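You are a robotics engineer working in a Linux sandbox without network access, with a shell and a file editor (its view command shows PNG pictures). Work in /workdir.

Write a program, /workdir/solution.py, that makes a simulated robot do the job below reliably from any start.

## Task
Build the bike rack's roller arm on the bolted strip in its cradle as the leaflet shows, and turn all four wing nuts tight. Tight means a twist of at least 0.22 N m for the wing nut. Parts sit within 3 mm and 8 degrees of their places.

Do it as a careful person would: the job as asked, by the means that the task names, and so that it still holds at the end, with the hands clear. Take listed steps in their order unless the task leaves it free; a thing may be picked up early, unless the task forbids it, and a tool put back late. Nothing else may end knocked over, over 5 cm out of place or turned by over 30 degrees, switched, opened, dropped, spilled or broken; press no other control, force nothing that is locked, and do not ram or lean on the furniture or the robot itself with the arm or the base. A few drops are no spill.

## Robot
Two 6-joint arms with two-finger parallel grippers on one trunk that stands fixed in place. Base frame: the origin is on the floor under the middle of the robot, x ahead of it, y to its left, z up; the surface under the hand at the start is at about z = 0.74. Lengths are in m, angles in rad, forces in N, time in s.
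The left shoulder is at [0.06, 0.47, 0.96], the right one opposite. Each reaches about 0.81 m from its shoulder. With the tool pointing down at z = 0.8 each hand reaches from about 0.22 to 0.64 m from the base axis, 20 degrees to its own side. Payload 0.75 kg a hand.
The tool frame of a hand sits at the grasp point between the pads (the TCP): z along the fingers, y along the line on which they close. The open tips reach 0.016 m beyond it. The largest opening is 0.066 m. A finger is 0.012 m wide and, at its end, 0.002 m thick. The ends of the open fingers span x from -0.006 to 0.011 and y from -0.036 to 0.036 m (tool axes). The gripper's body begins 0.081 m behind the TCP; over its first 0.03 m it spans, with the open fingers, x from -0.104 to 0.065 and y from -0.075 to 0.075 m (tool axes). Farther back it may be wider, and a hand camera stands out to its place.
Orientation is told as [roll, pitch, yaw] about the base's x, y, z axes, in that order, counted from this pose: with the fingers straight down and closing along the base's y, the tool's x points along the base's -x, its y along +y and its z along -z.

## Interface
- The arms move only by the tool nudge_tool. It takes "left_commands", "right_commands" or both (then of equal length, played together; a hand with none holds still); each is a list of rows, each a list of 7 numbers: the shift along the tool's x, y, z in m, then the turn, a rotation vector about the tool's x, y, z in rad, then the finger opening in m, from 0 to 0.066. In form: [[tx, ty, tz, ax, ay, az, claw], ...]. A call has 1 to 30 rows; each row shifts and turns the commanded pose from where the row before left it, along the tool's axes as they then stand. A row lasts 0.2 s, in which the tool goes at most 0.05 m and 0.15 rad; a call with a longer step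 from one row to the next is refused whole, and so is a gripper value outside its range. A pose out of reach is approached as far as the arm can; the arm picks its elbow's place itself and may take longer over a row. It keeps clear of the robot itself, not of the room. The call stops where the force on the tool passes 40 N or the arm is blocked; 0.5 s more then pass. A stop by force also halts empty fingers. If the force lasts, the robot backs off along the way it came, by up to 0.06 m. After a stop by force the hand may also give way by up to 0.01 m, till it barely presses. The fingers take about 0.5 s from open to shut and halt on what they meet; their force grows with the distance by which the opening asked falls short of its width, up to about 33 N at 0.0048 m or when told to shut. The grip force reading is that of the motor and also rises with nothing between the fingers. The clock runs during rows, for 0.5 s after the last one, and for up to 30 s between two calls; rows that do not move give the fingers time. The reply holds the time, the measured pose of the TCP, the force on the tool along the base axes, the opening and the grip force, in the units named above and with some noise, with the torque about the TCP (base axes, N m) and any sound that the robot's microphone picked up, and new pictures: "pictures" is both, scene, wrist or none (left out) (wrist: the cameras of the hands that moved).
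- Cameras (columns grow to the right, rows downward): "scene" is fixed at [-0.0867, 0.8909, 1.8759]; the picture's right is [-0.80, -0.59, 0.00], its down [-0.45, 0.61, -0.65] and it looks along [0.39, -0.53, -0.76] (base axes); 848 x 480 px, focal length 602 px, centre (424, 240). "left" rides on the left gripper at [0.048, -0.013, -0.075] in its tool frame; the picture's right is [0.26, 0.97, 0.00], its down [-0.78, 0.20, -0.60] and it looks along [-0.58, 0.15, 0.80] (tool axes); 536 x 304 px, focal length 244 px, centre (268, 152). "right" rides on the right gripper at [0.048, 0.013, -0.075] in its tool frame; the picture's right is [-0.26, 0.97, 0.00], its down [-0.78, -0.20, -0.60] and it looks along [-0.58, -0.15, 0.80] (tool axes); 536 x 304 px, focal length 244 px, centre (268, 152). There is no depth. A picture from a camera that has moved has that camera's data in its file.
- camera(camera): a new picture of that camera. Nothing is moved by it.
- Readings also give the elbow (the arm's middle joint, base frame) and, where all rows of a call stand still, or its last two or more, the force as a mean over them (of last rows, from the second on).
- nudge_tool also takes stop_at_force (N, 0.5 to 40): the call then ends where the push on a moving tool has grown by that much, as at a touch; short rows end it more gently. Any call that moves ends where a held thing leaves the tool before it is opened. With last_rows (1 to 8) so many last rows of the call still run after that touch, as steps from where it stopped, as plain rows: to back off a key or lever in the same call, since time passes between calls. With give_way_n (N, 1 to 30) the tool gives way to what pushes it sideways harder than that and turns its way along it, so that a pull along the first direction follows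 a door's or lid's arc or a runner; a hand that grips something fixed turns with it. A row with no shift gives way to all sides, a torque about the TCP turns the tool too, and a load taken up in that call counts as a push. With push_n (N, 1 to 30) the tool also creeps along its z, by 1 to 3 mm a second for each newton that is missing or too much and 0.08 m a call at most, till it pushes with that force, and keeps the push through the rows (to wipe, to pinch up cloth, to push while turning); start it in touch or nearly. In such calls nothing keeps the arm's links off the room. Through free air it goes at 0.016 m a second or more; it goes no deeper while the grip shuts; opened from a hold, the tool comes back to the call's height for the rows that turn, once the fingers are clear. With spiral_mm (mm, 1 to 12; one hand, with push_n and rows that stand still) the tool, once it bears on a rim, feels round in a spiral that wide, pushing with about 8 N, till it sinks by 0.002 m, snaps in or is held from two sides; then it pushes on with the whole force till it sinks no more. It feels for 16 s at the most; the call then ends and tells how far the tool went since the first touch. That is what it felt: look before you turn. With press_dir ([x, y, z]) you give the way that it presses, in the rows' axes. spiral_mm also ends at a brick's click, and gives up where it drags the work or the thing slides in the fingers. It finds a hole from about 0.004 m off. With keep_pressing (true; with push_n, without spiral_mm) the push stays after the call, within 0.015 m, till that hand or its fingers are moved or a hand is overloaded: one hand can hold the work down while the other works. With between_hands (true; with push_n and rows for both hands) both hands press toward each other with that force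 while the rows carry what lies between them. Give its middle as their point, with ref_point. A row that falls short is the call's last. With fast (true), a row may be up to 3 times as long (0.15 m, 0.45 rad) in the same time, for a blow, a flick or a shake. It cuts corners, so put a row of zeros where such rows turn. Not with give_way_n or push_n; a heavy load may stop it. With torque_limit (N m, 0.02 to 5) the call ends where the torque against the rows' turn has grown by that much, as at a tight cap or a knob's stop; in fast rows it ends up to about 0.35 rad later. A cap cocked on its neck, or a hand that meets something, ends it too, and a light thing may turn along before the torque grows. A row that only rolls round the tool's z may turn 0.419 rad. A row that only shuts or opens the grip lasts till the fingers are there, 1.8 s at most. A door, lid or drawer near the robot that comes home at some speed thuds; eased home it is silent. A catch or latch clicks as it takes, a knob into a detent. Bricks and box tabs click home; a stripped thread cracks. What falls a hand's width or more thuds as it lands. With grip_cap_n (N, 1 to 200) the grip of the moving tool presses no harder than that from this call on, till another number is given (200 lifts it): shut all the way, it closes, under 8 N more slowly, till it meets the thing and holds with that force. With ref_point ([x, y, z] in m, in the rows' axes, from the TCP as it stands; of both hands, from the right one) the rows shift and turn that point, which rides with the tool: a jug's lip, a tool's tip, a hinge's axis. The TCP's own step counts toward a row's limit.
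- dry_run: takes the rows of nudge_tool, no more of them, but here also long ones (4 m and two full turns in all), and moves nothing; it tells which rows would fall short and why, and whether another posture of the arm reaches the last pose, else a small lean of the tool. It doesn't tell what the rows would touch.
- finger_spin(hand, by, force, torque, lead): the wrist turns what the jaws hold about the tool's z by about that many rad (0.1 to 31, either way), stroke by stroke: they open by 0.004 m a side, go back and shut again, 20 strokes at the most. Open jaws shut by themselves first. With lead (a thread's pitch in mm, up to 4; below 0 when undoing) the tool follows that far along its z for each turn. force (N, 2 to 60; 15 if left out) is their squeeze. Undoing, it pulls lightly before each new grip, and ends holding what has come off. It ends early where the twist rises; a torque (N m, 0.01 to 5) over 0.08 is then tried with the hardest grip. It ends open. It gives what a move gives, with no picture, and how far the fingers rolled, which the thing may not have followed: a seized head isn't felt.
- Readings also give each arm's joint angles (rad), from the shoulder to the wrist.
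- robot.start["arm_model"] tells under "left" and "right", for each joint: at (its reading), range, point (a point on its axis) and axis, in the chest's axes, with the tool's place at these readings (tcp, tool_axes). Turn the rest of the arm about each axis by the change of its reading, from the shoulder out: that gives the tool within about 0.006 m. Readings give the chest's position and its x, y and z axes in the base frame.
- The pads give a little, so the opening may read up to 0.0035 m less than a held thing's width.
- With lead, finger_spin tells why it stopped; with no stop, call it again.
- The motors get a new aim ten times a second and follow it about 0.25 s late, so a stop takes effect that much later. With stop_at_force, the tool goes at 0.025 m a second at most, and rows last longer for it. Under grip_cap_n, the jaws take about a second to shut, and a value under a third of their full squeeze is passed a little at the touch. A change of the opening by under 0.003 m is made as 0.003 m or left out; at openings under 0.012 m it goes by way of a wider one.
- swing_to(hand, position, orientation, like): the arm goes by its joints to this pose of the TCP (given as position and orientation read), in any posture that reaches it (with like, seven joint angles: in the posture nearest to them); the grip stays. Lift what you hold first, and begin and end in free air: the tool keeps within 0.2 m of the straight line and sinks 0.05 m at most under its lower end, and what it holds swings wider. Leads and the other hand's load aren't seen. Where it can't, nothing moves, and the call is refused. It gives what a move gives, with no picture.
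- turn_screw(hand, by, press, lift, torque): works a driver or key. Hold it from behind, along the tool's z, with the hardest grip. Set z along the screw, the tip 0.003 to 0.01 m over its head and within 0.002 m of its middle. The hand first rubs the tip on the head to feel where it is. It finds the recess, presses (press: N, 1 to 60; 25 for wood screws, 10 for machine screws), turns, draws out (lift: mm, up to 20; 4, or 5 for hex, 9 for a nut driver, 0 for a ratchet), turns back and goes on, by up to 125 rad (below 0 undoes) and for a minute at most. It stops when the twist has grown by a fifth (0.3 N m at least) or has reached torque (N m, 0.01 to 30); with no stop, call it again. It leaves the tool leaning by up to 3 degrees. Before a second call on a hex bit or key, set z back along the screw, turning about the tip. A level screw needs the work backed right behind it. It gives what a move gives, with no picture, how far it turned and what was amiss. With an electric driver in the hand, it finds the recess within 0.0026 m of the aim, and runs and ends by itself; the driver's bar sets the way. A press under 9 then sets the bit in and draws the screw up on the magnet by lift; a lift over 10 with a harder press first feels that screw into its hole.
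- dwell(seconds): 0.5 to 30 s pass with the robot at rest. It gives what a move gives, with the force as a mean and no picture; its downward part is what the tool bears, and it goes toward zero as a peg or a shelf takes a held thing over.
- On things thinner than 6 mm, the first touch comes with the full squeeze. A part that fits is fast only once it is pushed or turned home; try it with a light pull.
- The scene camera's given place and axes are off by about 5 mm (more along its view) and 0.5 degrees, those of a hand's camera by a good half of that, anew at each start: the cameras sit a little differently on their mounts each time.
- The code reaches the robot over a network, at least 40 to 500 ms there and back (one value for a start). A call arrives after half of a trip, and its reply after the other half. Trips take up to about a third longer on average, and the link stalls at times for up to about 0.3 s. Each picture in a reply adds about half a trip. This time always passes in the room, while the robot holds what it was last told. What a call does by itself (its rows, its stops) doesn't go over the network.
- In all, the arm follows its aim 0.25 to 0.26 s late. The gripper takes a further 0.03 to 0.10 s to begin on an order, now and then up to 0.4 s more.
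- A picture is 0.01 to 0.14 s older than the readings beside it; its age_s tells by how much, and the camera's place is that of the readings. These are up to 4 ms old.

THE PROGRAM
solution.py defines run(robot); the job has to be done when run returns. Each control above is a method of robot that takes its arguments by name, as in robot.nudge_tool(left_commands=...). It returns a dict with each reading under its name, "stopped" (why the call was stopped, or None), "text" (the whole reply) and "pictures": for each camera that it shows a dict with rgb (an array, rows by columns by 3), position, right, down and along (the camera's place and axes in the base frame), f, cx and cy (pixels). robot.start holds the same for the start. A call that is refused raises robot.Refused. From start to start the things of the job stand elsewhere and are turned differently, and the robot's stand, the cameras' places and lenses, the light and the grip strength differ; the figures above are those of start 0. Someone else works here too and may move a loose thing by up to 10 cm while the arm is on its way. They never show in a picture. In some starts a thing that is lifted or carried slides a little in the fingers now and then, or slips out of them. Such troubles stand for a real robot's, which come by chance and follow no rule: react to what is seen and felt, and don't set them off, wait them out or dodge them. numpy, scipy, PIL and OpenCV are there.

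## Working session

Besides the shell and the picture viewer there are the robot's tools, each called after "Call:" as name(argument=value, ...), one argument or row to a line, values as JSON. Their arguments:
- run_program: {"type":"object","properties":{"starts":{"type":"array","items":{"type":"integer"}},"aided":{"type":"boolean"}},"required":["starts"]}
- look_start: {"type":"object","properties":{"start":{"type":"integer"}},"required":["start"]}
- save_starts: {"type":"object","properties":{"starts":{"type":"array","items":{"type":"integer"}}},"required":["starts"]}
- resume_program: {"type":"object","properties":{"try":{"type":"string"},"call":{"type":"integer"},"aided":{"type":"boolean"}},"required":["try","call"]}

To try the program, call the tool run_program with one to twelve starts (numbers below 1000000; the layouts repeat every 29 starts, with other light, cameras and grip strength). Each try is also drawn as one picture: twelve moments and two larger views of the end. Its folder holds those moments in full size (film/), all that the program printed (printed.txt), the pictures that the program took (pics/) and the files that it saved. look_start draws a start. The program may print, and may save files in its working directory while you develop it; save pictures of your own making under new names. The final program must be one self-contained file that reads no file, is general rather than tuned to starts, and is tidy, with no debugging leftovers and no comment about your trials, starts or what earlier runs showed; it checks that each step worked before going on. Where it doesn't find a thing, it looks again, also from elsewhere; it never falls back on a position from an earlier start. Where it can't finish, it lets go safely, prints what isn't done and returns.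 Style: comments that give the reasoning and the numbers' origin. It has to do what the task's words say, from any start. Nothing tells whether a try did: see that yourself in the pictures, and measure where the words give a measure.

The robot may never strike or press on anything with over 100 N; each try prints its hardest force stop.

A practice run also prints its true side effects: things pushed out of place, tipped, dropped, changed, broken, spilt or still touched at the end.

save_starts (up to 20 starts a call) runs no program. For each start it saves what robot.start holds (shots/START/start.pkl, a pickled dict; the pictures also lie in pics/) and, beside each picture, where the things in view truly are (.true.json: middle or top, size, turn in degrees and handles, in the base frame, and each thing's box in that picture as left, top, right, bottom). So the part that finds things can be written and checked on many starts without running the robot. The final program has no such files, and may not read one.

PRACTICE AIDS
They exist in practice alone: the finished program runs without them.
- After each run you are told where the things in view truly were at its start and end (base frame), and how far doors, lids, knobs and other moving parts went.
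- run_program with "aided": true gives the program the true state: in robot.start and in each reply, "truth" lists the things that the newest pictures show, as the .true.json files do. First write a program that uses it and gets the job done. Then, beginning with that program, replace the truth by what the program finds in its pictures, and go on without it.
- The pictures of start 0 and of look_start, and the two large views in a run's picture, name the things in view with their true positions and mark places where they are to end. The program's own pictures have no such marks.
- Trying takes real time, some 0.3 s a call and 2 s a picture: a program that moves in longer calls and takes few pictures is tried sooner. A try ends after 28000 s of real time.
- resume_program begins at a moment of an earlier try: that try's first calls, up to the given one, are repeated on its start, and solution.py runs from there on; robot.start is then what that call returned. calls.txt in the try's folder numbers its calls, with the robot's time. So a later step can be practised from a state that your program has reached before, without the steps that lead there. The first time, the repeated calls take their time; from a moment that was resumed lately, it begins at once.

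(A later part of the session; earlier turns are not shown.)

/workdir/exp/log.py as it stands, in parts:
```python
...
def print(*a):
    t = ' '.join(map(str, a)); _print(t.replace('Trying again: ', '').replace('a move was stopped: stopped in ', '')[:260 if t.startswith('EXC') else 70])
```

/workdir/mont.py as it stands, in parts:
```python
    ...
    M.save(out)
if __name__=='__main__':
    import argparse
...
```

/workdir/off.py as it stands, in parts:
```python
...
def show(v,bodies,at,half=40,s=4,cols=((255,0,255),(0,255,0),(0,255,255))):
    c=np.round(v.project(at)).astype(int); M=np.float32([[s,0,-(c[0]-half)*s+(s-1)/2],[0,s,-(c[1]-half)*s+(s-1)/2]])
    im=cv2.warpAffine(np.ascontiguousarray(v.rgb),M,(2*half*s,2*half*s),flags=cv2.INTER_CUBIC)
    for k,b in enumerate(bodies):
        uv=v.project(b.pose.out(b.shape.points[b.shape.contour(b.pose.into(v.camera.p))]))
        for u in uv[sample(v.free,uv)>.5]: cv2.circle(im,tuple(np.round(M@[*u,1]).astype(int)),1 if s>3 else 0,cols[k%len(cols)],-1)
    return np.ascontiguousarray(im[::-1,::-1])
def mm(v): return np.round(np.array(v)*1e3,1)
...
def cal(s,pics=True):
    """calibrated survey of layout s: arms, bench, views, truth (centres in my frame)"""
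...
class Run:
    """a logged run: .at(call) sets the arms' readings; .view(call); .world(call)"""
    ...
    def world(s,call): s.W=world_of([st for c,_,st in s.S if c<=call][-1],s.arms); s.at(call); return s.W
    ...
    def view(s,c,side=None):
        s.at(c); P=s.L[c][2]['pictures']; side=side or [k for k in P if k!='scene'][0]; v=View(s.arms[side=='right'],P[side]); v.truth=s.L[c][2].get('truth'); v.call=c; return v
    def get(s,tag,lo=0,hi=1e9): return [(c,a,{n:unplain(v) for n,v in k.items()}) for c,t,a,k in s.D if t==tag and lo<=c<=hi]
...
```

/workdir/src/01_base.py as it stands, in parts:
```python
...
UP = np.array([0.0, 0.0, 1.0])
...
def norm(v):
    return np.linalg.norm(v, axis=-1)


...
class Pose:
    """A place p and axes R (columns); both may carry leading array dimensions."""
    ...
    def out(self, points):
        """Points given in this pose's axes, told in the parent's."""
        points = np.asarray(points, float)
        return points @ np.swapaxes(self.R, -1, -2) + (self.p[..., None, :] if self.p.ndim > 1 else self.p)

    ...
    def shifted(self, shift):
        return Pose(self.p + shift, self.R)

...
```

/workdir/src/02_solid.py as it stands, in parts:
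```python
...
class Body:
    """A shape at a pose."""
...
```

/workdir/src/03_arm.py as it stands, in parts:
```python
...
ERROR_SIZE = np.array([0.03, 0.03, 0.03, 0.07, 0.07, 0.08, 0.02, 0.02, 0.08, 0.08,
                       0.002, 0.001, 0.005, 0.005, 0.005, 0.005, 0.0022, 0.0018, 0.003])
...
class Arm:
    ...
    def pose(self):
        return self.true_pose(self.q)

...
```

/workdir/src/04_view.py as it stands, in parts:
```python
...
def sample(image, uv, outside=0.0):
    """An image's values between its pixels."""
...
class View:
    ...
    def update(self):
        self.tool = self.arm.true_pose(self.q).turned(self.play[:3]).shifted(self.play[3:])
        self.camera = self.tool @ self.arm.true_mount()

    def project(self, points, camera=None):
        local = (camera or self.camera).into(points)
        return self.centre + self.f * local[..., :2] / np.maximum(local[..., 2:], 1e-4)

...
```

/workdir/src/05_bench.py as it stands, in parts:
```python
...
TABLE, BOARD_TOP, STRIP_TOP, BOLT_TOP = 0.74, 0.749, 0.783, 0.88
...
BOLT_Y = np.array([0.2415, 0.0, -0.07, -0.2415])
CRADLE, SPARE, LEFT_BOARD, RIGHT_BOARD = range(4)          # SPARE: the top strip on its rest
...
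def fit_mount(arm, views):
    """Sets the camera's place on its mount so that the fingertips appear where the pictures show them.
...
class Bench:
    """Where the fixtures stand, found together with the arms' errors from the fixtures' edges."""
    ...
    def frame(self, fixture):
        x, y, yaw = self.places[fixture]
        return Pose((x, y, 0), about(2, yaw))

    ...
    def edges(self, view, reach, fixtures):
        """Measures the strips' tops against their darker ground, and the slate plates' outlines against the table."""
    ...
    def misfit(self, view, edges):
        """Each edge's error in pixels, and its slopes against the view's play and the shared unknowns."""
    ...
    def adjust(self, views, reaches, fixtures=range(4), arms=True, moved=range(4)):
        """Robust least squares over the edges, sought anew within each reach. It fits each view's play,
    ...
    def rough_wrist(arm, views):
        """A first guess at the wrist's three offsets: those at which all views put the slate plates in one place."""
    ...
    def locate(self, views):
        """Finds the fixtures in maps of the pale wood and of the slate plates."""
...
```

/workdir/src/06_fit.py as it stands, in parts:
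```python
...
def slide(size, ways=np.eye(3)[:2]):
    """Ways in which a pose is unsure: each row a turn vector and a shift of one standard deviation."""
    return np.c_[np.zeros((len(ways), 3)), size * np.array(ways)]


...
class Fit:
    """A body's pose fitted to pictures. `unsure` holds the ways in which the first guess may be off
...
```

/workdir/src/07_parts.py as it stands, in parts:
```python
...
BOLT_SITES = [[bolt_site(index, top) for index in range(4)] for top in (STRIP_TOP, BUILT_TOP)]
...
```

```bash
cd /workdir; cat off.py d.py t47.py t48.py t45.py t40.py; ls runs | tail -30; du -sh runs; df -h . | tail -1
```

```text
# offline harness: rebuilds arms and views from a log
import pickle,glob,time
for f in sorted(glob.glob('/workdir/src/*.py')): exec(compile(open(f).read(),f,'exec'))
from dev import tile
np.set_printoptions(precision=4,suppress=True,linewidth=190)
class Fake: pass
def replay(d):
    L=pickle.load(open(d+'/log.pkl','rb')); r=Fake(); r.start=L[0][2]
    arms=[Arm(r,s) for s in('left','right')]; V=[]; T={}
    for i,(n,kw,rep) in enumerate(L):
        if 'left_position' in rep:
            for a in arms: a.read(rep)
        for t in rep.get('truth',[]): T[(t['name'],tuple(t['centre']))]=t
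        for a in arms:
            if i and a.side in rep.get('pictures',{}):
                v=View(a,rep['pictures'][a.side]); v.call=i; v.truth=rep.get('truth'); V.append(v)
    return L,arms,V,list(T.values())
def wire(im,v,P,col=(255,0,255),s=1,closed=True):
    if (v.camera.into(P)[:,2]<.01).any(): return
    cv2.polylines(im,[np.round(((v.project(P)+.5)*s-.5)*16).astype(np.int32)],closed,col,1,cv2.LINE_AA,4)
def dots(im,uv,col=(255,0,255),s=1):
    for u in uv: cv2.circle(im,tuple(np.round((u+.5)*s-.5).astype(int)),0,col,-1)
def load(d,state):
    """views of a resumed run, with the calibration of an earlier one"""
    S=pickle.load(open(state+'/state.pkl','rb')); L=pickle.load(open(d+'/log.pkl','rb'))
    r=Fake(); r.start=pickle.load(open('/workdir/shots/%d/start.pkl'%(int(state.split('_start')[1])),'rb'))
    arms=[Arm(r,s) for s in('left','right')]; V=[]
    for a,e in zip(arms,S['errors']): a.error=e
    for i,(n,kw,rep) in enumerate(L):
        if 'left_position' in rep:
            for a in arms: a.read(rep)
        for a in arms:
            if i and a.side in rep.get('pictures',{}):
                v=View(a,rep['pictures'][a.side]); v.call=i; v.truth=rep.get('truth'); V.append(v)
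    B=Bench(arms); B.places=S['places']; B.bleed=S['bleed']
    return arms,B,Pose(*S['G']),V
def show(v,bodies,at,half=40,s=4,cols=((255,0,255),(0,255,0),(0,255,255))):
    c=np.round(v.project(at)).astype(int); M=np.float32([[s,0,-(c[0]-half)*s+(s-1)/2],[0,s,-(c[1]-half)*s+(s-1)/2]])
    im=cv2.warpAffine(np.ascontiguousarray(v.rgb),M,(2*half*s,2*half*s),flags=cv2.INTER_CUBIC)
    for k,b in enumerate(bodies):
        uv=v.project(b.pose.out(b.shape.points[b.shape.contour(b.pose.into(v.camera.p))]))
        for u in uv[sample(v.free,uv)>.5]: cv2.circle(im,tuple(np.round(M@[*u,1]).astype(int)),1 if s>3 else 0,cols[k%len(cols)],-1)
    return np.ascontiguousarray(im[::-1,::-1])
def mm(v): return np.round(np.array(v)*1e3,1)
KINDS={'nylon washer':WASHER,'rack roller':ROLLER,'short spacer':SHORT,'long spacer':LONG,'rope pulley':PULLEY,'wing nut':NUT}
def survey_dir(s): return glob.glob('/workdir/runs/01[789]_start%d'%s)[0]
def cal(s,pics=True):
    """calibrated survey of layout s: arms, bench, views, truth (centres in my frame)"""
    d=survey_dir(s); S=pickle.load(open(d+'/state.pkl','rb')); c='/workdir/cache/%d.pkl'%s
    import os
    if not os.path.exists(c):
        L,arms,V,T=replay(d); B=Bench(arms); B.places=S['places']; B.bleed=S['bleed']
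        for a,e in zip(arms,S['errors']): a.error=e
        for v in V: v.update()
        B.adjust(V,(3,2),arms=False,moved=())
        for a in arms: a.robot=None; a.reply=None
        G=Pose(*S['G'])
        for t in T: t['true']=t['centre']; t['centre']=G.out(t['centre'])
        os.makedirs('/workdir/cache',exist_ok=True)
        pickle.dump(dict(T=T,views=[(v.arm.side,v.width,v.q,v.play,v.rgb,v.f,v.centre) for v in V],start={k:v for k,v in L[0][2].items()}),open(c,'wb'))
    C=pickle.load(open(c,'rb')); r=Fake(); r.start=C['start']; arms=[Arm(r,x) for x in('left','right')]
    for a,e in zip(arms,S['errors']): a.error=e; a.q=a.motors_for(Pose((0.27,0.47*a.sign,1.05),TOOL_DOWN))
    B=Bench(arms); B.places=S['places']; B.bleed=S['bleed']; V=[]
    for side,w,q,play,rgb,f,c in C['views'] if pics else ():
        a=arms[side=='right']; cam=a.forward(q)@a.mount; a.width=w
        v=View(a,dict(position=cam.p,along=cam.z,down=cam.R[:,1],rgb=rgb,f=f,cx=c[0]+.5,cy=c[1]+.5)); v.play=play; v.update(); V.append(v)
    return arms,B,V,C['T']
exec(open('/workdir/exp/common.py').read().replace('def mm','def _mm'))
def dbg(*a,**k): pass
class Run:
    """a logged run: .at(call) sets the arms' readings; .view(call); .world(call)"""
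    def __init__(s,name):
        s.d=sorted(glob.glob('/workdir/runs/%s*'%name))[0]; s.L=pickle.load(open(s.d+'/log.pkl','rb')); s.D,s.S=pickle.load(open(s.d+'/dbg.pkl','rb'))
        r=Fake(); r.start=s.L[0][2]
        if 'left' not in r.start.get('pictures',{}) or 'arm_model' not in r.start: r.start=pickle.load(open('/workdir/shots/%s/start.pkl'%s.d.split('_start')[1],'rb'))
        s.arms=[Arm(r,x) for x in('left','right')]
        if s.S: s.world(s.S[0][0])
    def world(s,call): s.W=world_of([st for c,_,st in s.S if c<=call][-1],s.arms); s.at(call); return s.W
    def at(s,c):
        for a in s.arms: a.read(s.L[c][2])
        return [a for a in s.arms if a.side+'_commands' in s.L[c][1]]
    def view(s,c,side=None):
        s.at(c); P=s.L[c][2]['pictures']; side=side or [k for k in P if k!='scene'][0]; v=View(s.arms[side=='right'],P[side]); v.truth=s.L[c][2].get('truth'); v.call=c; return v
    def get(s,tag,lo=0,hi=1e9): return [(c,a,{n:unplain(v) for n,v in k.items()}) for c,t,a,k in s.D if t==tag and lo<=c<=hi]
    def trace(s,lo,hi,ref):
        for c in range(lo,hi+1):
            for a in s.at(c): print(c,a.side[0],mm(a.pose.p-ref),'F',a.force,'T',a.torque,'w',mm(a.width),len(s.L[c][1][a.side+'_commands']),s.L[c][2]['stopped'] or '')
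def unplain(v):
    if isinstance(v,(tuple,list)) and len(v)==3 and isinstance(v[0],str) and v[0]=='pose': return Pose(v[1],v[2])
    return [unplain(x) for x in v] if isinstance(v,list) else v
# d.py run [tags,] [from] [to]
import pickle,sys,glob,numpy as np
from scipy.spatial.transform import Rotation as Ro
np.set_printoptions(precision=1,suppress=True,linewidth=220)
d=sorted(glob.glob('/workdir/runs/%s*'%sys.argv[1]))[0]; D,S=pickle.load(open(d+'/dbg.pkl','rb'))
tags=sys.argv[2].split(',') if len(sys.argv)>2 and sys.argv[2]!='all' else None
lo=int(sys.argv[3]) if len(sys.argv)>3 else 0; hi=int(sys.argv[4]) if len(sys.argv)>4 else 1e9
isp=lambda v:isinstance(v,(tuple,list)) and len(v)==3 and isinstance(v[0],str) and v[0]=='pose'
A=lambda v,f='%.1f':'['+' '.join(f%x for x in np.ravel(v))+']'
def f(n,v,k):
    if isp(v):
        if n=='now' and 'was' in k: w=k['was']; return A((v[1]-w[1])*1e3)+A(np.degrees(Ro.from_matrix(v[2]@w[2].T).as_rotvec()),'%.0f')
        return A(v[1],'%.3f')+'t%.0f'%np.degrees(np.arccos(np.clip(v[2][2,2],-1,1)))
    if isinstance(v,list): return ' '.join(f(n,x,k) for x in v)
    if v is None or isinstance(v,(str,bool)): return str(v)
    if n in('across','ahead','off','depth','gone','asked','width','expected','height'): return A(np.array(v)*1e3)
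    return A(v,'%.2f') if np.ndim(v) else '%.2f'%v if isinstance(v,float) else str(v)
for c,t,a,k in D:
    if (tags is None or t in tags) and lo<=c<=hi: print(c,t,*[f('',x,{}) for x in a],*[n+'='+f(n,v,k) for n,v in k.items() if n!='was'])
if tags==['state']: print([(c,t) for c,t,_ in S])
# t47.py RUN calls... : held part + bolt site overlays
from off import *
import sys
R=Run(sys.argv[1]); ims=[]; half=int(sys.argv[2]); s=int(sys.argv[3])
for c in map(int,sys.argv[4:]):
    W=R.world(c); v=R.view(c); B=[]; at=v.tool.p
    for _,a,k in R.get('bolt',c,c)[-1:]: B.append(Body(BOLT_SITES[W.strip_on][a[0]],k['now'])); at=k['now'].p
    for _,a,k in R.get('held',c,c)[-1:]:
        kind=NAMED.get(a[0]) or STRIP_ENDS[0 if v.arm.sign>0 else 3]; B.append(Part(kind,v.tool@k['now'])); at=(at+B[-1].pose.p)/2
    im=show(v,B,at,half=half,s=s); cv2.putText(im,str(c),(4,14),0,.5,(255,255,255),1); ims.append(im)
n=max(1,1100//ims[0].shape[1])
while len(ims)%n: ims.append(0*ims[0])
cv2.imwrite('pics/v.png',np.vstack([np.hstack(ims[k:k+n]) for k in range(0,len(ims),n)])[...,::-1])
from off import *
import sys
ims=[]
for run,calls in (('025_start4',(662,175,141,79)),('025_start2',None),('025_start6',None),('025_start3',None)):
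    R=Run(run); B=R.get('bolt'); 
    B=[b for b in B if b[2]['share']>.6 and b[2]['count']>30]
    if calls: B=[b for b in B if b[0] in calls]
    else: B=B[::max(1,len(B)//6)][:6]
    for c,a,k in B:
        W=R.world(c); v=R.view(c)
        ring=Shape([prism(.00385,-.02,0)],[((0,0,0),.0027,1)],.001)
        im=show(v,[],k['now'].p-.002*UP,half=18,s=5); im2=show(v,[Body(ring,k['now'])],k['now'].p-.002*UP,half=18,s=5)
        ims.append(im2 if len(ims)%2 else im)
ims=ims[:18]
while len(ims)%6: ims.append(0*ims[0])
cv2.imwrite('pics/v.png',np.vstack([np.hstack(ims[k:k+6]) for k in range(0,len(ims),6)])[...,::-1])
# t45.py RUN idx calls...  : crops round a bolt's top, with truth
from off import *
import sys
R=Run(sys.argv[1]); i=int(sys.argv[2]); ims=[]
for c in map(int,sys.argv[3:]):
    W=R.world(c); v=R.view(c); b=W.bolt(i).p
    n=R.get('nut',c,c)+R.get('seat',c,c)
    im=show(v,[Part(NUT,k['now']) for _,_,k in n[-1:]],b,half=65,s=2); cv2.putText(im,str(c),(4,14),0,.5,(255,255,255),1); ims.append(im)
    print(c,[(t['name'][:4],t['centre'],t['yaw'],t['tilt']) for t in v.truth or [] if (t['name']=='wing nut' and norm((t['centre']-b)[:2])<.06) or t['name'] in('bolted strip',)])
while len(ims)%4: ims.append(0*ims[0])
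cv2.imwrite('pics/v.png',np.vstack([np.hstack(ims[k:k+4]) for k in range(0,len(ims),4)])[...,::-1])
from off import *
import sys
R=Run(sys.argv[1]); lo,hi,i=map(int,sys.argv[2:5]); W=R.world(lo); b=W.bolt(i).p
for c in range(lo,hi+1):
    r=R.L[c][2]
    if r.get('pictures'):
        T=[t for t in r['truth'] if t['name']=='wing nut' and norm((t['centre']-b)[:2])<.03]; S=[t for t in r['truth'] if t['name'] in('arm cradle','bolted strip')]
        n=R.get('nut',c,c)
        print(c,'TRUE',[(t['centre'],t['yaw'],t['tilt']) for t in T],[(t['centre'][:2],t['yaw'],t['tilt']) for t in S],[mm(k['height']) for _,_,k in n][:1])
    elif len(sys.argv)>5:
        for a in R.at(c): print(c,mm(a.pose.p-b),'lean %.0f'%np.degrees(lean_of(a.pose)),'spin %.2f'%a.q[5],'F',a.force,'T',a.motor_torques()[3:].round(2),'w',mm(a.width),a.squeeze,r['stopped'] and 'stop' or '')
018_start12
018_start13
018_start14
018_start15
018_start16
018_start17
018_start18
018_start19
019_start20
019_start21
019_start22
019_start23
019_start24
019_start25
019_start26
019_start27
019_start28
020_start1
021_start1
021_start17
021_start5
022_start1
023_start1
024_start2
024_start3
024_start4
025_start2
025_start3
025_start4
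025_start6
2.5G	runs
/dev/vda        252G  4.4G   77G   6% /
```

```bash
cd /workdir; cp -r src bak/src_0505; python3 d.py 025_start4 bolt,pressed,trouble,move 0 800 | cut -c1-150 | head -120; python3 t47.py 025_start4 70 2 126 127 175 187 663 2>&1 | tail -3
```

```text
64 move washer 0 left cost=0.00 at=[0.452 0.493 0.760]t0 stop=None tool=[0.450 0.491 0.770]t180
79 bolt 0 share=0.45 count=160 now=[-0.6 -1.3 -0.6][0 0 -0]
83 bolt 0 share=0.27 count=135 now=[-0.0 0.4 -0.1][0 -0 -0]
87 pressed washer depth=[5.9] off=[-0.1 -3.2 -0.4] tilt=0.35
90 bolt 0 share=0.50 count=131 now=[0.2 -0.8 -0.6][0 -0 -0]
94 bolt 0 share=0.29 count=138 now=[-1.7 0.4 0.1][0 0 -0]
98 pressed washer depth=[3.8] off=[-0.5 -1.0 1.7] tilt=0.01
100 pressed washer depth=[14.0] off=[-1.8 -6.1 -8.5] tilt=0.57
105 bolt 0 share=0.63 count=58 now=[-1.6 2.6 -0.7][0 -0 0]
110 bolt 0 share=0.40 count=108 now=[0.1 -0.1 -0.0][-0 -0 -0]
114 pressed washer depth=[9.0] off=[0.5 -0.7 -3.5] tilt=0.08
127 bolt 0 share=0.72 count=160 now=[3.8 6.1 -1.2][-0 -0 -1]
127 move washer 3 right cost=0.02 at=[0.464 -0.285 0.760]t0 stop=None tool=[0.464 -0.283 0.771]t172
141 bolt 3 share=0.74 count=156 now=[-0.0 0.6 -0.5][-0 0 -0]
145 bolt 3 share=0.76 count=160 now=[0.3 -0.5 -0.1][0 -0 -0]
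149 pressed washer depth=[7.1] off=[-0.5 0.1 -1.6] tilt=0.10
158 move short spacer 2 left cost=0.21 at=[0.580 0.456 0.760]t23 stop=None tool=[0.580 0.459 0.768]t178
175 bolt 2 share=0.60 count=160 now=[0.7 -1.0 0.1][-0 -0 -1]
181 bolt 2 share=0.62 count=160 now=[0.1 0.4 -0.1][-0 0 -0]
184 pressed short spacer depth=[-0.1] off=[3.0 -2.4 17.1] tilt=0.02
187 bolt 2 share=0.46 count=160 now=[-0.5 -0.3 0.4][-0 -0 0]
192 bolt 2 share=0.69 count=138 now=[0.1 0.3 -0.1][-0 0 0]
195 pressed short spacer depth=[0.2] off=[2.2 0.7 16.8] tilt=0.02
198 bolt 2 share=0.43 count=160 now=[-0.9 -0.1 -0.4][0 -0 -0]
203 bolt 2 share=0.65 count=144 now=[0.5 -0.3 0.2][-0 0 0]
207 pressed short spacer depth=[-0.1] off=[2.7 -0.6 17.1] tilt=0.02
210 bolt 2 share=0.56 count=160 now=[-1.3 0.3 0.1][0 -1 -0]
215 bolt 2 share=0.58 count=129 now=[0.4 -0.0 -0.1][-0 0 0]
218 pressed short spacer depth=[-0.4] off=[3.4 -0.9 17.4] tilt=0.03
221 bolt 2 share=0.48 count=160 now=[-0.3 -0.4 0.4][0 -0 -0]
224 bolt 2 share=0.56 count=136 now=[0.4 -0.3 0.3][-0 0 0]
228 pressed short spacer depth=[0.3] off=[0.5 -2.3 16.7] tilt=0.03
231 bolt 2 share=0.53 count=160 now=[-0.3 0.1 -0.4][-0 -0 -0]
235 bolt 2 share=0.56 count=127 now=[0.2 0.0 -0.0][-0 0 0]
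238 pressed short spacer depth=[-0.1] off=[1.4 -1.2 17.1] tilt=0.03
239 trouble the short spacer does not go onto its bolt
252 move short spacer 2 left cost=0.79 at=[0.406 0.230 0.754]t0 stop=None tool=[0.407 0.230 0.762]t165
267 bolt 2 share=0.50 count=145 now=[1.0 -2.9 -0.0][0 -0 -0]
271 bolt 2 share=0.41 count=104 now=[-0.3 -0.8 -0.0][-0 0 0]
274 pressed short spacer depth=[3.9] off=[3.2 -5.8 13.1] tilt=0.20
277 bolt 2 share=0.52 count=151 now=[-0.0 0.8 0.1][0 0 0]
281 bolt 2 share=0.61 count=88 now=[-0.3 -0.3 -0.1][0 0 -0]
285 pressed short spacer depth=[1.2] off=[1.0 -1.3 15.8] tilt=0.05
288 bolt 2 share=0.56 count=102 now=[0.5 0.2 -1.7][0 0 1]
293 bolt 2 share=0.64 count=87 now=[-0.6 -0.1 -0.2][0 0 -0]
297 pressed short spacer depth=[-2.0] off=[2.1 1.5 19.0] tilt=0.02
300 bolt 2 share=0.56 count=96 now=[0.9 -0.2 -0.0][0 0 0]
304 bolt 2 share=0.56 count=85 now=[-0.5 -0.4 0.1][-0 0 -0]
309 pressed short spacer depth=[-1.7] off=[2.5 -0.4 18.7] tilt=0.03
312 bolt 2 share=0.52 count=88 now=[1.0 0.2 0.1][0 0 0]
317 bolt 2 share=0.53 count=93 now=[-0.5 -0.8 0.3][0 0 -0]
320 pressed short spacer depth=[0.1] off=[2.4 -1.0 16.9] tilt=0.05
323 bolt 2 share=0.47 count=115 now=[-1.5 -0.9 0.3][-0 -0 0]
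328 bolt 2 share=0.49 count=82 now=[0.3 0.5 0.0][0 -0 -0]
332 pressed short spacer depth=[-1.4] off=[1.9 1.5 18.4] tilt=0.04
333 trouble the short spacer does not go onto its bolt
345 move short spacer 2 right cost=0.73 at=[0.517 -0.198 0.763]t0 stop=None tool=[0.520 -0.204 0.767]t142
362 bolt 2 share=0.67 count=129 now=[2.3 4.5 1.0][0 -0 -0]
366 bolt 2 share=0.80 count=89 now=[0.1 0.3 -0.0][-0 -0 0]
369 pressed short spacer depth=[14.7] off=[-2.1 -0.8 2.3] tilt=0.01
378 move roller 0 left cost=0.00 at=[0.420 0.390 0.769]t0 stop=None tool=[0.418 0.388 0.787]t180
394 bolt 0 share=0.73 count=160 now=[-0.4 5.1 -0.7][0 -0 -0]
398 bolt 0 share=0.82 count=61 now=[-0.6 0.2 -0.0][0 0 -0]
402 pressed roller depth=[12.6] off=[-0.8 -0.2 20.4] tilt=0.01
412 move roller 3 right cost=0.08 at=[0.379 -0.188 0.778]t0 stop=None tool=[0.379 -0.185 0.796]t165
426 bolt 3 share=0.73 count=160 now=[-0.9 -2.6 -0.3][-0 -0 -0]
430 bolt 3 share=0.72 count=107 now=[-0.8 -0.0 -0.0][-0 0 -0]
433 pressed roller depth=[0.1] off=[2.2 1.4 32.9] tilt=0.09
436 bolt 3 share=0.75 count=160 now=[0.6 -2.8 -1.1][-0 -0 -0]
440 bolt 3 share=0.74 count=83 now=[-0.3 0.5 0.1][0 0 0]
443 pressed roller depth=[13.3] off=[-1.0 0.7 19.7] tilt=0.01
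453 move pulley 2 right cost=0.88 at=[0.363 -0.252 0.755]t0 stop=None tool=[0.367 -0.244 0.763]t142
467 trouble the fingers met something on their way to a pulley
468 move pulley 2 right cost=1.88 at=[0.362 -0.252 0.755]t0 stop=None tool=[0.367 -0.245 0.763]t142
488 bolt 2 share=0.66 count=149 now=[0.2 -0.8 0.1][-0 -0 -0]
492 bolt 2 share=0.79 count=108 now=[-0.0 0.3 -0.0][0 -0 -0]
495 pressed pulley depth=[15.0] off=[-1.3 0.3 -5.0] tilt=0.04
503 move washer 0 left cost=0.00 at=[0.452 0.559 0.760]t0 stop=None tool=[0.450 0.556 0.770]t180
519 bolt 0 share=0.37 count=86 now=[-1.0 -0.9 -0.4][-0 0 0]
524 bolt 0 share=0.48 count=47 now=[0.6 0.1 -0.0][0 -0 -0]
528 pressed washer depth=[13.2] off=[-3.0 -2.5 -7.7] tilt=0.48
533 bolt 0 share=0.65 count=98 now=[-0.7 -1.6 -0.2][0 -0 0]
537 bolt 0 share=0.42 count=86 now=[-1.2 -0.4 0.1][-0 0 -0]
540 pressed washer depth=[12.3] off=[-0.6 1.6 -6.8] tilt=0.04
549 bolt 0 share=0.57 count=102 now=[1.2 0.2 -0.2][0 -0 -0]
549 bolt 0 share=0.64 count=118 now=[1.6 4.3 -2.1][0 -0 -0]
549 move washer 3 right cost=0.02 at=[0.467 -0.219 0.760]t0 stop=None tool=[0.467 -0.223 0.770]t172
562 bolt 3 share=0.84 count=58 now=[-1.1 0.8 -0.2][0 -0 -0]
567 bolt 3 share=0.91 count=21 now=[0.2 0.0 -0.1][-0 -0 -0]
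569 pressed washer depth=[7.9] off=[0.2 -0.3 -2.4] tilt=0.06
575 move short spacer 2 left cost=1.31 at=[0.405 0.222 0.754]t0 stop=None tool=[0.405 0.227 0.761]t165
591 bolt 2 share=0.28 count=88 now=[0.8 0.5 -0.1][0 0 0]
591 bolt 2 share=0.73 count=87 now=[1.1 6.4 -0.2][-1 0 0]
595 bolt 2 share=0.71 count=63 now=[0.2 0.4 0.0][0 0 -0]
598 pressed short spacer depth=[12.4] off=[-0.0 0.5 4.6] tilt=0.01
605 move long spacer 1 left cost=0.02 at=[0.527 0.566 0.784]t0 stop=None tool=[0.527 0.570 0.807]t172
622 bolt 1 share=0.75 count=147 now=[-0.5 0.2 -0.3][0 0 -0]
626 bolt 1 share=0.92 count=25 now=[0.5 0.0 -0.0][0 -0 -0]
629 pressed long spacer depth=[11.4] off=[0.4 0.9 27.1] tilt=0.01
662 bolt 0 share=0.66 count=38 now=[-0.2 0.2 0.1][0 -0 0]
663 bolt 3 share=0.46 count=59 now=[-0.7 2.4 -0.0][0 0 0]
668 bolt 0 share=0.00 count=0 now=[0.0 0.0 0.0][0 0 0]
669 bolt 3 share=0.00 count=0 now=[0.0 0.0 0.0][0 0 0]
674 pressed top strip depth=[-0.2] off=[4.2 2.3 8.1 3.4 -4.0 10.7] tilt=0.05 0.13
677 bolt 0 share=0.67 count=47 now=[-0.2 0.1 0.3][0 -0 0]
678 bolt 3 share=0.47 count=51 now=[-0.7 -1.1 -0.1][0 -0 -0]
682 bolt 0 share=0.00 count=0 now=[0.0 0.0 0.0][0 0 0]
683 bolt 3 share=0.96 count=13 now=[-0.3 -0.0 0.0][0 0 0]
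687 pressed top strip depth=[-1.3] off=[1.8 2.6 7.1 3.0 -2.8 11.8] tilt=0.07 0.05
690 bolt 0 share=0.64 count=48 now=[0.2 0.4 0.1][0 -0 0]
691 bolt 3 share=0.54 count=67 now=[0.4 1.0 -0.4][0 -0 -0]
695 bolt 0 share=0.00 count=0 now=[0.0 0.0 0.0][0 0 0]
696 bolt 3 share=0.39 count=13 now=[-0.8 -0.0 0.0][0 0 0]
701 pressed top strip depth=[0.1] off=[0.4 1.9 7.1 2.1 -3.9 10.4] tilt=0.07 0.04
704 bolt 0 share=0.62 count=50 now=[-0.2 0.0 0.2][-0 0 -0]
705 bolt 3 share=0.57 count=66 now=[0.8 -0.1 -0.2][-0 -0 -0]
709 bolt 0 share=0.00 count=0 now=[0.0 0.0 0.0][0 0 0]
710 bolt 3 share=0.96 count=13 now=[-0.5 -0.0 0.0][0 0 0]
715 pressed top strip depth=[-1.3] off=[1.3 3.1 7.1 3.0 -2.3 11.8] tilt=0.05 0.04
718 bolt 0 share=0.62 count=65 now=[-0.4 0.2 0.2][0 0 0]
    s.at(c); P=s.L[c][2]['pictures']; side=side or [k for k in P if k!='scene'][0]; v=View(s.arms[side=='right'],P[side]); v.truth=s.L[c][2].get('truth'); v.call=c; return v
                                                   ~~~~~~~~~~~~~~~~~~~~~~~~~~~~^^^
IndexError: list index out of range
```

```bash
cd /workdir; python3 t47.py 025_start4 65 2 79 105 175 187 267 300 663 662 2>&1 | tail -3
```

```text
(no output)
```

View /workdir/pics/v.png

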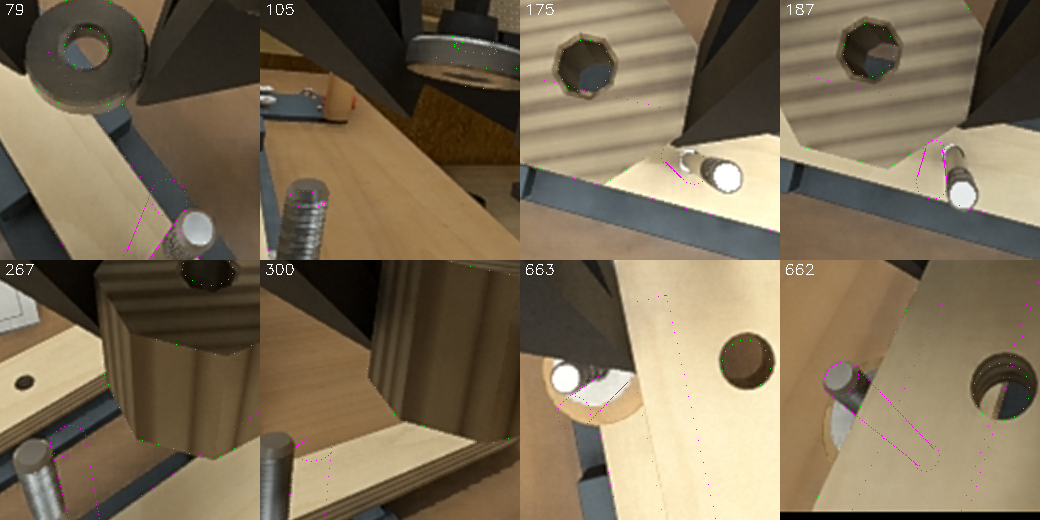

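```bash
cd /workdir; cat > t49.py <<'E'
from off import *
import sys
for run in sys.argv[1:]:
    R=Run(run); c0=R.S[0][0]; W=R.world(c0)
    print(run,'places',W.bench.places.round(4).tolist())
    seen={}
    for c,(n,kw,r) in enumerate(R.L):
        for t in r.get('truth') or []:
            if t['name'] in('bolted strip','arm cradle','top strip') or 'board' in t['name']:
                key=(t['name'],t['centre'][1]>0 and 'board' in t['name']); val=np.r_[t['centre'],t['yaw']/1000 if t['yaw'] is not None else 0]
                if key not in seen or norm(seen[key]-val)>.0015: seen[key]=val; print(' ',c,t['name'],t['centre'],t['yaw'],t['tilt']) if t['name']!='top strip' or c<70 else 0
    for a in R.arms: print('  err',a.side,(a.error/ERROR_SIZE).round(1))
E
python3 t49.py 025_start4 025_start2 | cut -c1-170 | head -50
```

```text
025_start4 places [[0.5157, 0.1301, 0.009], [0.6189, 0.1077, 0.0525], [0.4868, 0.5258, 0.0088], [0.5006, -0.2529, -0.0316]]
  0 top strip [0.623, 0.107, 0.768] -87.0 0
  0 left peg board [0.495, 0.52, 0.751] -90.0 0
  1 bolted strip [0.52, 0.13, 0.823] -90.0 0
  16 right peg board [0.502, -0.252, 0.752] -92.0 0
  183 bolted strip [0.522, 0.131, 0.824] -90.0 1
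  219 bolted strip [0.521, 0.13, 0.823] -90.0 0
  227 bolted strip [0.523, 0.13, 0.824] -90.0 2
  229 bolted strip [0.521, 0.13, 0.823] -90.0 0
  237 bolted strip [0.523, 0.13, 0.824] -90.0 1
  246 arm cradle [0.521, 0.13, 0.76] -90.0 0
  372 bolted strip [0.521, 0.13, 0.824] -90.0 0
  err left [-0.  -0.2  0.3  0.4  0.3 -0.4  0.1  0.2  0.3  0.1  0.1  0.4  0.1  0.4  1.3 -0.1 -0.9 -0.2  0.2]
  err right [ 1.2 -0.1  0.  -1.3 -0.1 -0.4  0.2 -0.  -0.4 -0.4 -0.1 -0.4 -0.3  0.6  0.6 -0.7  0.3  0.4 -0.1]
025_start2 places [[0.4692, 0.0753, -0.0039], [0.5796, 0.0968, -0.0594], [0.4455, 0.4656, -0.0033], [0.4452, -0.3096, 0.0417]]
  0 top strip [0.581, 0.102, 0.768] -93.0 0
  0 bolted strip [0.47, 0.08, 0.823] -90.0 0
  2 left peg board [0.445, 0.47, 0.751] -90.0 0
  4 arm cradle [0.47, 0.08, 0.76] -90.0 0
  4 right peg board [0.448, -0.305, 0.752] -87.0 0
  421 bolted strip [0.471, 0.081, 0.824] -90.0 2
  424 bolted strip [0.469, 0.08, 0.824] -90.0 1
  461 bolted strip [0.47, 0.081, 0.823] -90.0 0
  733 bolted strip [0.469, 0.08, 0.824] -90.0 1
  788 bolted strip [0.47, 0.081, 0.823] -90.0 0
  1013 bolted strip [0.469, 0.08, 0.824] -90.0 0
  1028 bolted strip [0.471, 0.08, 0.824] -90.0 1
  1044 bolted strip [0.468, 0.08, 0.824] -90.0 1
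  1045 bolted strip [0.47, 0.08, 0.823] -90.0 0
  1052 bolted strip [0.468, 0.08, 0.824] -90.0 1
  1053 bolted strip [0.47, 0.08, 0.823] -90.0 0
  1060 bolted strip [0.471, 0.079, 0.824] -90.0 1
  1061 bolted strip [0.47, 0.08, 0.823] -90.0 0
  1078 bolted strip [0.474, 0.079, 0.825] -90.0 4
  1079 bolted strip [0.469, 0.079, 0.823] -90.0 0
  err left [ 1.  -0.3  0.2 -1.4 -0.2 -0.4  0.4  0.2  0.4  0.4  0.1  0.8 -0.1  1.   0.4 -1.  -0.2 -0.3 -0.4]
  err right [ 0.5 -0.1 -0.  -0.8  0.2  0.   0.5 -0.1  0.6 -0.  -0.1 -0.8 -0.1 -0.6 -0.3  0.3  0.3  1.4 -2.1]
```

```bash
cd /workdir; cat > t50.py <<'E'
from off import *
import sys
R=Run(sys.argv[1]); c0=R.S[0][0]; W=R.world(c0); side=sys.argv[2]; sg=1 if side=='left' else -1
V=[R.view(c) for c in range(1,c0+1) if R.L[c][2].get('pictures')]
W.bench.adjust(V,(3,2),arms=False,moved=())
pt=W.bolted.pose.out([0,sg*.255,.79]); ims=[]
for v in V:
    if v.arm.side==side and sample(v.free,v.project(pt))>.9 and norm(v.camera.p-pt)<.36:
        im=show(v,[W.bolted,W.cradle],pt,half=60,s=2); cv2.putText(im,str(v.call),(4,14),0,.5,(255,255,255),1); ims.append(im)
ims=ims[-8:]
while len(ims)%4: ims.append(0*ims[0])
cv2.imwrite('pics/v.png',np.vstack([np.hstack(ims[k:k+4]) for k in range(0,len(ims),4)])[...,::-1])
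E
python3 t50.py 025_start4 left
```

```text
(no output)
```

View /workdir/pics/v.png

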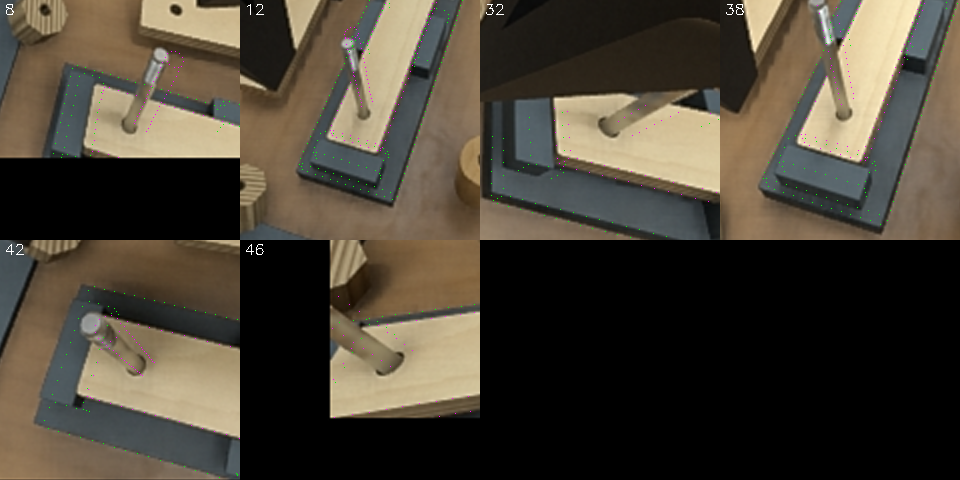

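```bash
cd /workdir; cat > t51.py <<'E'
from off import *
import sys
def report(arms,B,V,tag):
    out=[]
    for a in arms:
        own=[v for v in V if v.arm is a]
        i=0 if a.sign>0 else 3
        pose=B.frame(CRADLE)@Pose((0,BOLT_Y[i],BOLT_TOP))
        vs=sorted([v for v in own if sample(v.free,v.project(pose.p-.05*UP))>.9],key=lambda v:norm(v.camera.p-pose.p))[:6]
        fits=[Fit(Body(BOLT_SITES[0][i],pose.shifted([0,dy,0])),vs,[slide(.002),slide(.001,[UP])]) for dy in(-.006,0,.006)]
        f=max(fits,key=lambda f:f.share); out.append('%s %.2f'%(mm(f.pose.p-pose.p),f.share))
    print(tag,*out)
if __name__=='__main__':
  for s in sys.argv[1:]:
    if '_' in s:
        R=Run(s); c0=R.S[0][0]; W=R.world(c0); V=[R.view(c) for c in range(1,c0+1) if R.L[c][2].get('pictures')]; B=W.bench; arms=R.arms
        B.adjust(V,(3,2),arms=False,moved=())
    else: arms,B,V,T=cal(int(s))
    report(arms,B,V,s)
E
cat par.sh; (python3 t51.py 025_start4 025_start2 025_start3 025_start6 024_start4 0 1 2 3 4 5 6 7 8 9 10 11 > /tmp/a.txt &  python3 t51.py $(seq 12 28) > /tmp/b.txt; wait); cat /tmp/a.txt /tmp/b.txt
```

```text
#!/bin/bash
# par.sh script starts... : two processes
export OMP_NUM_THREADS=1 OPENBLAS_NUM_THREADS=1; s=$1; shift; a=(); b=(); i=0
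for x in "$@"; do if ((i++%2)); then b+=($x); else a+=($x); fi; done
python3 $s ${a[@]} > /tmp/a.txt 2>&1 & python3 $s ${b[@]} > /tmp/b.txt 2>&1; wait; cat /tmp/a.txt /tmp/b.txt
025_start4 [ 0.2  5.9 -0.5] 0.66 [-0.1 -0.1  0.8] 0.70
025_start2 [ 0.2  0.2 -0.3] 0.68 [ 0.2 -0.  -0.3] 0.61
025_start3 [ 0.2  0.3 -0.3] 0.64 [ 0.2 -0.1 -0.4] 0.65
025_start6 [ 0.2 -0.1 -0.4] 0.64 [-0.1 -0.   0.7] 0.60
024_start4 [ 0.2  0.2 -0.3] 0.67 [-0.1 -0.2  1. ] 0.69
0 [-0.5 -0.6 -1.8] 0.60 [-0.6  0.5 -0.9] 0.61
1 [-0.5 -0.5 -2.1] 0.67 [-0.8  0.7 -0.8] 0.61
2 [-0.6 -0.5 -1.2] 0.64 [-0.3  0.7 -2.5] 0.56
3 [-0.7 -0.4 -1.3] 0.63 [-0.6  0.6 -1.4] 0.63
4 [-0.6 -0.2 -1.7] 0.63 [-0.7  0.3 -1.2] 0.69
5 [-0.4 -0.7 -2.1] 0.64 [-0.6  0.2 -1.6] 0.64
6 [-0.5 -0.6 -1.7] 0.60 [-0.7  0.6 -0.7] 0.58
7 [-0.8 -0.2 -1.7] 0.60 [-0.2  0.7 -2.2] 0.57
8 [-0.5 -0.6 -1.9] 0.60 [-0.6  0.5 -1.8] 0.66
9 [-0.6 -0.7 -1.6] 0.62 [-0.6  0.1 -2.4] 0.57
10 [-0.4 -0.5 -2.3] 0.61 [-0.7  0.5 -1.1] 0.60
11 [-0.7 -0.6 -1.3] 0.56 [-0.5  0.4 -2.1] 0.64
12 [-0.5 -0.3 -1.8] 0.60 [-0.6  0.7 -1.6] 0.62
13 [-0.4 -0.6 -2.1] 0.66 [-0.6  0.5 -1.9] 0.64
14 [-0.4 -0.2 -1.7] 0.62 [-0.4  0.4 -1.9] 0.63
15 [-0.5 -0.7 -2. ] 0.66 [-0.5  0.4 -1.7] 0.63
16 [-0.6 -0.4 -1.6] 0.63 [-0.4  0.5 -1.6] 0.59
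17 [-0.3 -0.5 -2.6] 0.62 [-0.3  0.4 -2.2] 0.67
18 [-0.5 -0.3 -2. ] 0.67 [-0.5  0.7 -1.8] 0.72
19 [-0.4 -0.4 -2.3] 0.66 [-0.4  0.5 -1.7] 0.69
20 [-0.6 -0.  -1.7] 0.67 [-0.4  0.4 -1.9] 0.63
21 [-0.4 -0.4 -2.4] 0.62 [-0.5  0.5 -1.2] 0.70
22 [-0.5 -0.5 -2.3] 0.64 [-0.2  0.5 -1.9] 0.56
23 [-0.5 -0.6 -2. ] 0.64 [-0.5  0.5 -2. ] 0.59
24 [-0.6 -0.7 -1.5] 0.67 [-0.3  0.7 -2.2] 0.67
25 [-0.7 -0.7 -1.5] 0.61 [-0.7  0.5 -1.3] 0.58
26 [-0.7 -0.5 -1.7] 0.67 [-0.5  0.6 -1.9] 0.63
27 [-0.7 -0.3 -1.8] 0.67 [-0.4  0.7 -2.1] 0.66
28 [-0.5 -0.7 -2.1] 0.66 [-0.5  0.5 -1.8] 0.64
```

```bash
cd /workdir; cat > t52.py <<'E'
from t51 import *
R=Run(sys.argv[1]); c0=R.S[0][0]; arms=R.arms
for a in arms: a.error=np.zeros(19)
V=[R.view(c) for c in range(1,c0+1) if R.L[c][2].get('pictures')]
print([ (v.call,v.arm.side[0]) for v in V])
B=Bench(arms)
for a in arms:
    own=[v for v in V[:12] if v.arm is a]; B.mounts[a]=fit_mount(a,own); B.rough_wrist(a,own)
def ends(V):
    o=[]
    for a in arms:
        es=[]
        for v in V:
            if v.arm is a:
                e=B.edges(v,10,range(4)); m=(np.abs(e[:,3])>.2666)&(e[:,0]<2)&(np.abs(e[:,2])<.037)&((np.abs(np.abs(e[:,3])-.2667)<1e-4)|(np.abs(np.abs(e[:,3])-.29)<1e-4))
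                if m.any(): es+=list(zip(e[m,0],e[m,1],B.misfit(v,e[m])[0]))
        es=np.array(es)
        for f,s in((0,0),(0,1),(1,0)):
            x=es[(es[:,0]==f)&(es[:,1]==s),2]; o.append('%d:%.1f'%(len(x),np.median(x)) if len(x) else '-')
    return ' '.join(o)
def st(t,V): print(t,B.places[:,1].round(4),'az',[a.error[[0,3,11]].round(4) for a in arms],ends(V))
B.locate(V[:12]); st('loc',V[:12])
for r in(10,6,3,2): B.adjust(V[:12],(r,)); st(r,V[:12])
for v in V: v.update()
for r in(5,3,2): B.adjust(V,(r,)); st(r,V)
B.locate(V); st('loc',V)
for r in(10,6,3,2): print(B.adjust(V,(r,)),end=' '); st(r,V)
report(arms,B,V,'')
E
python3 t52.py 025_start4
```

```text
[(4, 'l'), (6, 'l'), (8, 'l'), (10, 'l'), (12, 'l'), (14, 'l'), (17, 'r'), (19, 'r'), (21, 'r'), (23, 'r'), (25, 'r'), (27, 'r'), (30, 'l'), (32, 'l'), (34, 'l'), (36, 'l'), (38, 'l'), (40, 'l'), (42, 'l'), (44, 'l'), (46, 'l'), (49, 'r'), (51, 'r'), (53, 'r'), (55, 'r'), (57, 'r'), (59, 'r'), (61, 'r'), (63, 'r')]
loc [ 0.138  0.082  0.522 -0.274] az [array([0.    , 0.0304, 0.    ]), array([ 0.    , -0.0963,  0.    ])] 34:1.9 49:2.1 9:-0.8 12:-8.7 9:-4.8 29:0.4
10 [ 0.1376  0.0869  0.5266 -0.2691] az [array([ 0.0076,  0.0278, -0.0005]), array([-0.0077, -0.0866,  0.0005])] 35:0.0 47:-0.0 10:-0.8 18:-7.8 12:-3.7 29:-0.1
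6 [ 0.1426  0.0939  0.5312 -0.2636] az [array([0.0138, 0.0297, 0.0002]), array([ 0.0098, -0.0898, -0.0002])] 35:0.2 47:-0.0 11:0.0 17:-7.8 11:-3.3 29:0.0
3 [ 0.1442  0.0959  0.5326 -0.2624] az [array([0.0149, 0.0294, 0.001 ]), array([ 0.018 , -0.0922, -0.001 ])] 35:0.2 47:-0.0 10:0.5 17:-7.9 12:-3.7 29:0.1
2 [ 0.1445  0.0972  0.533  -0.2617] az [array([0.0149, 0.0299, 0.0012]), array([ 0.0204, -0.0926, -0.0012])] 35:0.2 47:-0.1 11:1.1 17:-7.8 11:-3.4 29:0.0
5 [ 0.1456  0.098   0.5349 -0.2621] az [array([0.0062, 0.0325, 0.0053]), array([ 0.0305, -0.092 , -0.0053])] 64:0.1 103:-0.1 24:1.6 34:1.3 19:-4.7 78:0.1
3 [ 0.146   0.0987  0.5353 -0.262 ] az [array([0.005 , 0.0322, 0.0065]), array([ 0.0322, -0.0906, -0.0065])] 64:0.1 103:-0.0 25:1.7 34:1.0 20:-4.8 76:0.1
2 [ 0.1443  0.1005  0.5336 -0.2602] az [array([0.0041, 0.0321, 0.0052]), array([ 0.033 , -0.0906, -0.0052])] 64:0.1 103:-0.0 24:-3.0 30:-0.7 22:-3.2 76:0.1
loc [ 0.122  0.094  0.534 -0.262] az [array([0.0041, 0.0321, 0.0052]), array([ 0.033 , -0.0906, -0.0052])] 25:5.6 14:-9.5 20:0.3 52:0.6 78:0.7 77:4.3
0.948721716132824 10 [ 0.1216  0.0986  0.5335 -0.2611] az [array([0.0069, 0.0323, 0.0037]), array([ 0.0296, -0.092 , -0.0037])] 26:5.2 17:-9.6 25:2.0 56:0.2 78:0.0 77:0.2
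0.9727413235914009 6 [ 0.1223  0.0998  0.5335 -0.2605] az [array([0.0047, 0.0325, 0.0046]), array([ 0.0318, -0.0912, -0.0046])] 28:5.4 18:-9.3 22:-0.4 55:0.2 78:-0.0 78:0.1
0.988217355142778 3 [ 0.1281  0.1058  0.5278 -0.2549] az [array([-0.0001,  0.0312,  0.0017]), array([ 0.0362, -0.0899, -0.0017])] 52:-5.5 89:-7.3 47:-4.8 55:0.2 78:-0.0 77:0.0
0.9931099702783032 2 [ 0.1301  0.1077  0.5258 -0.2529] az [array([-0.0013,  0.031 ,  0.0003]), array([ 0.0371, -0.0898, -0.0003])] 61:-4.5 104:-4.8 57:-4.1 55:0.1 77:-0.0 77:0.0
 [ 0.2  5.9 -0.5] 0.66 [-0.1 -0.1  0.9] 0.71
```

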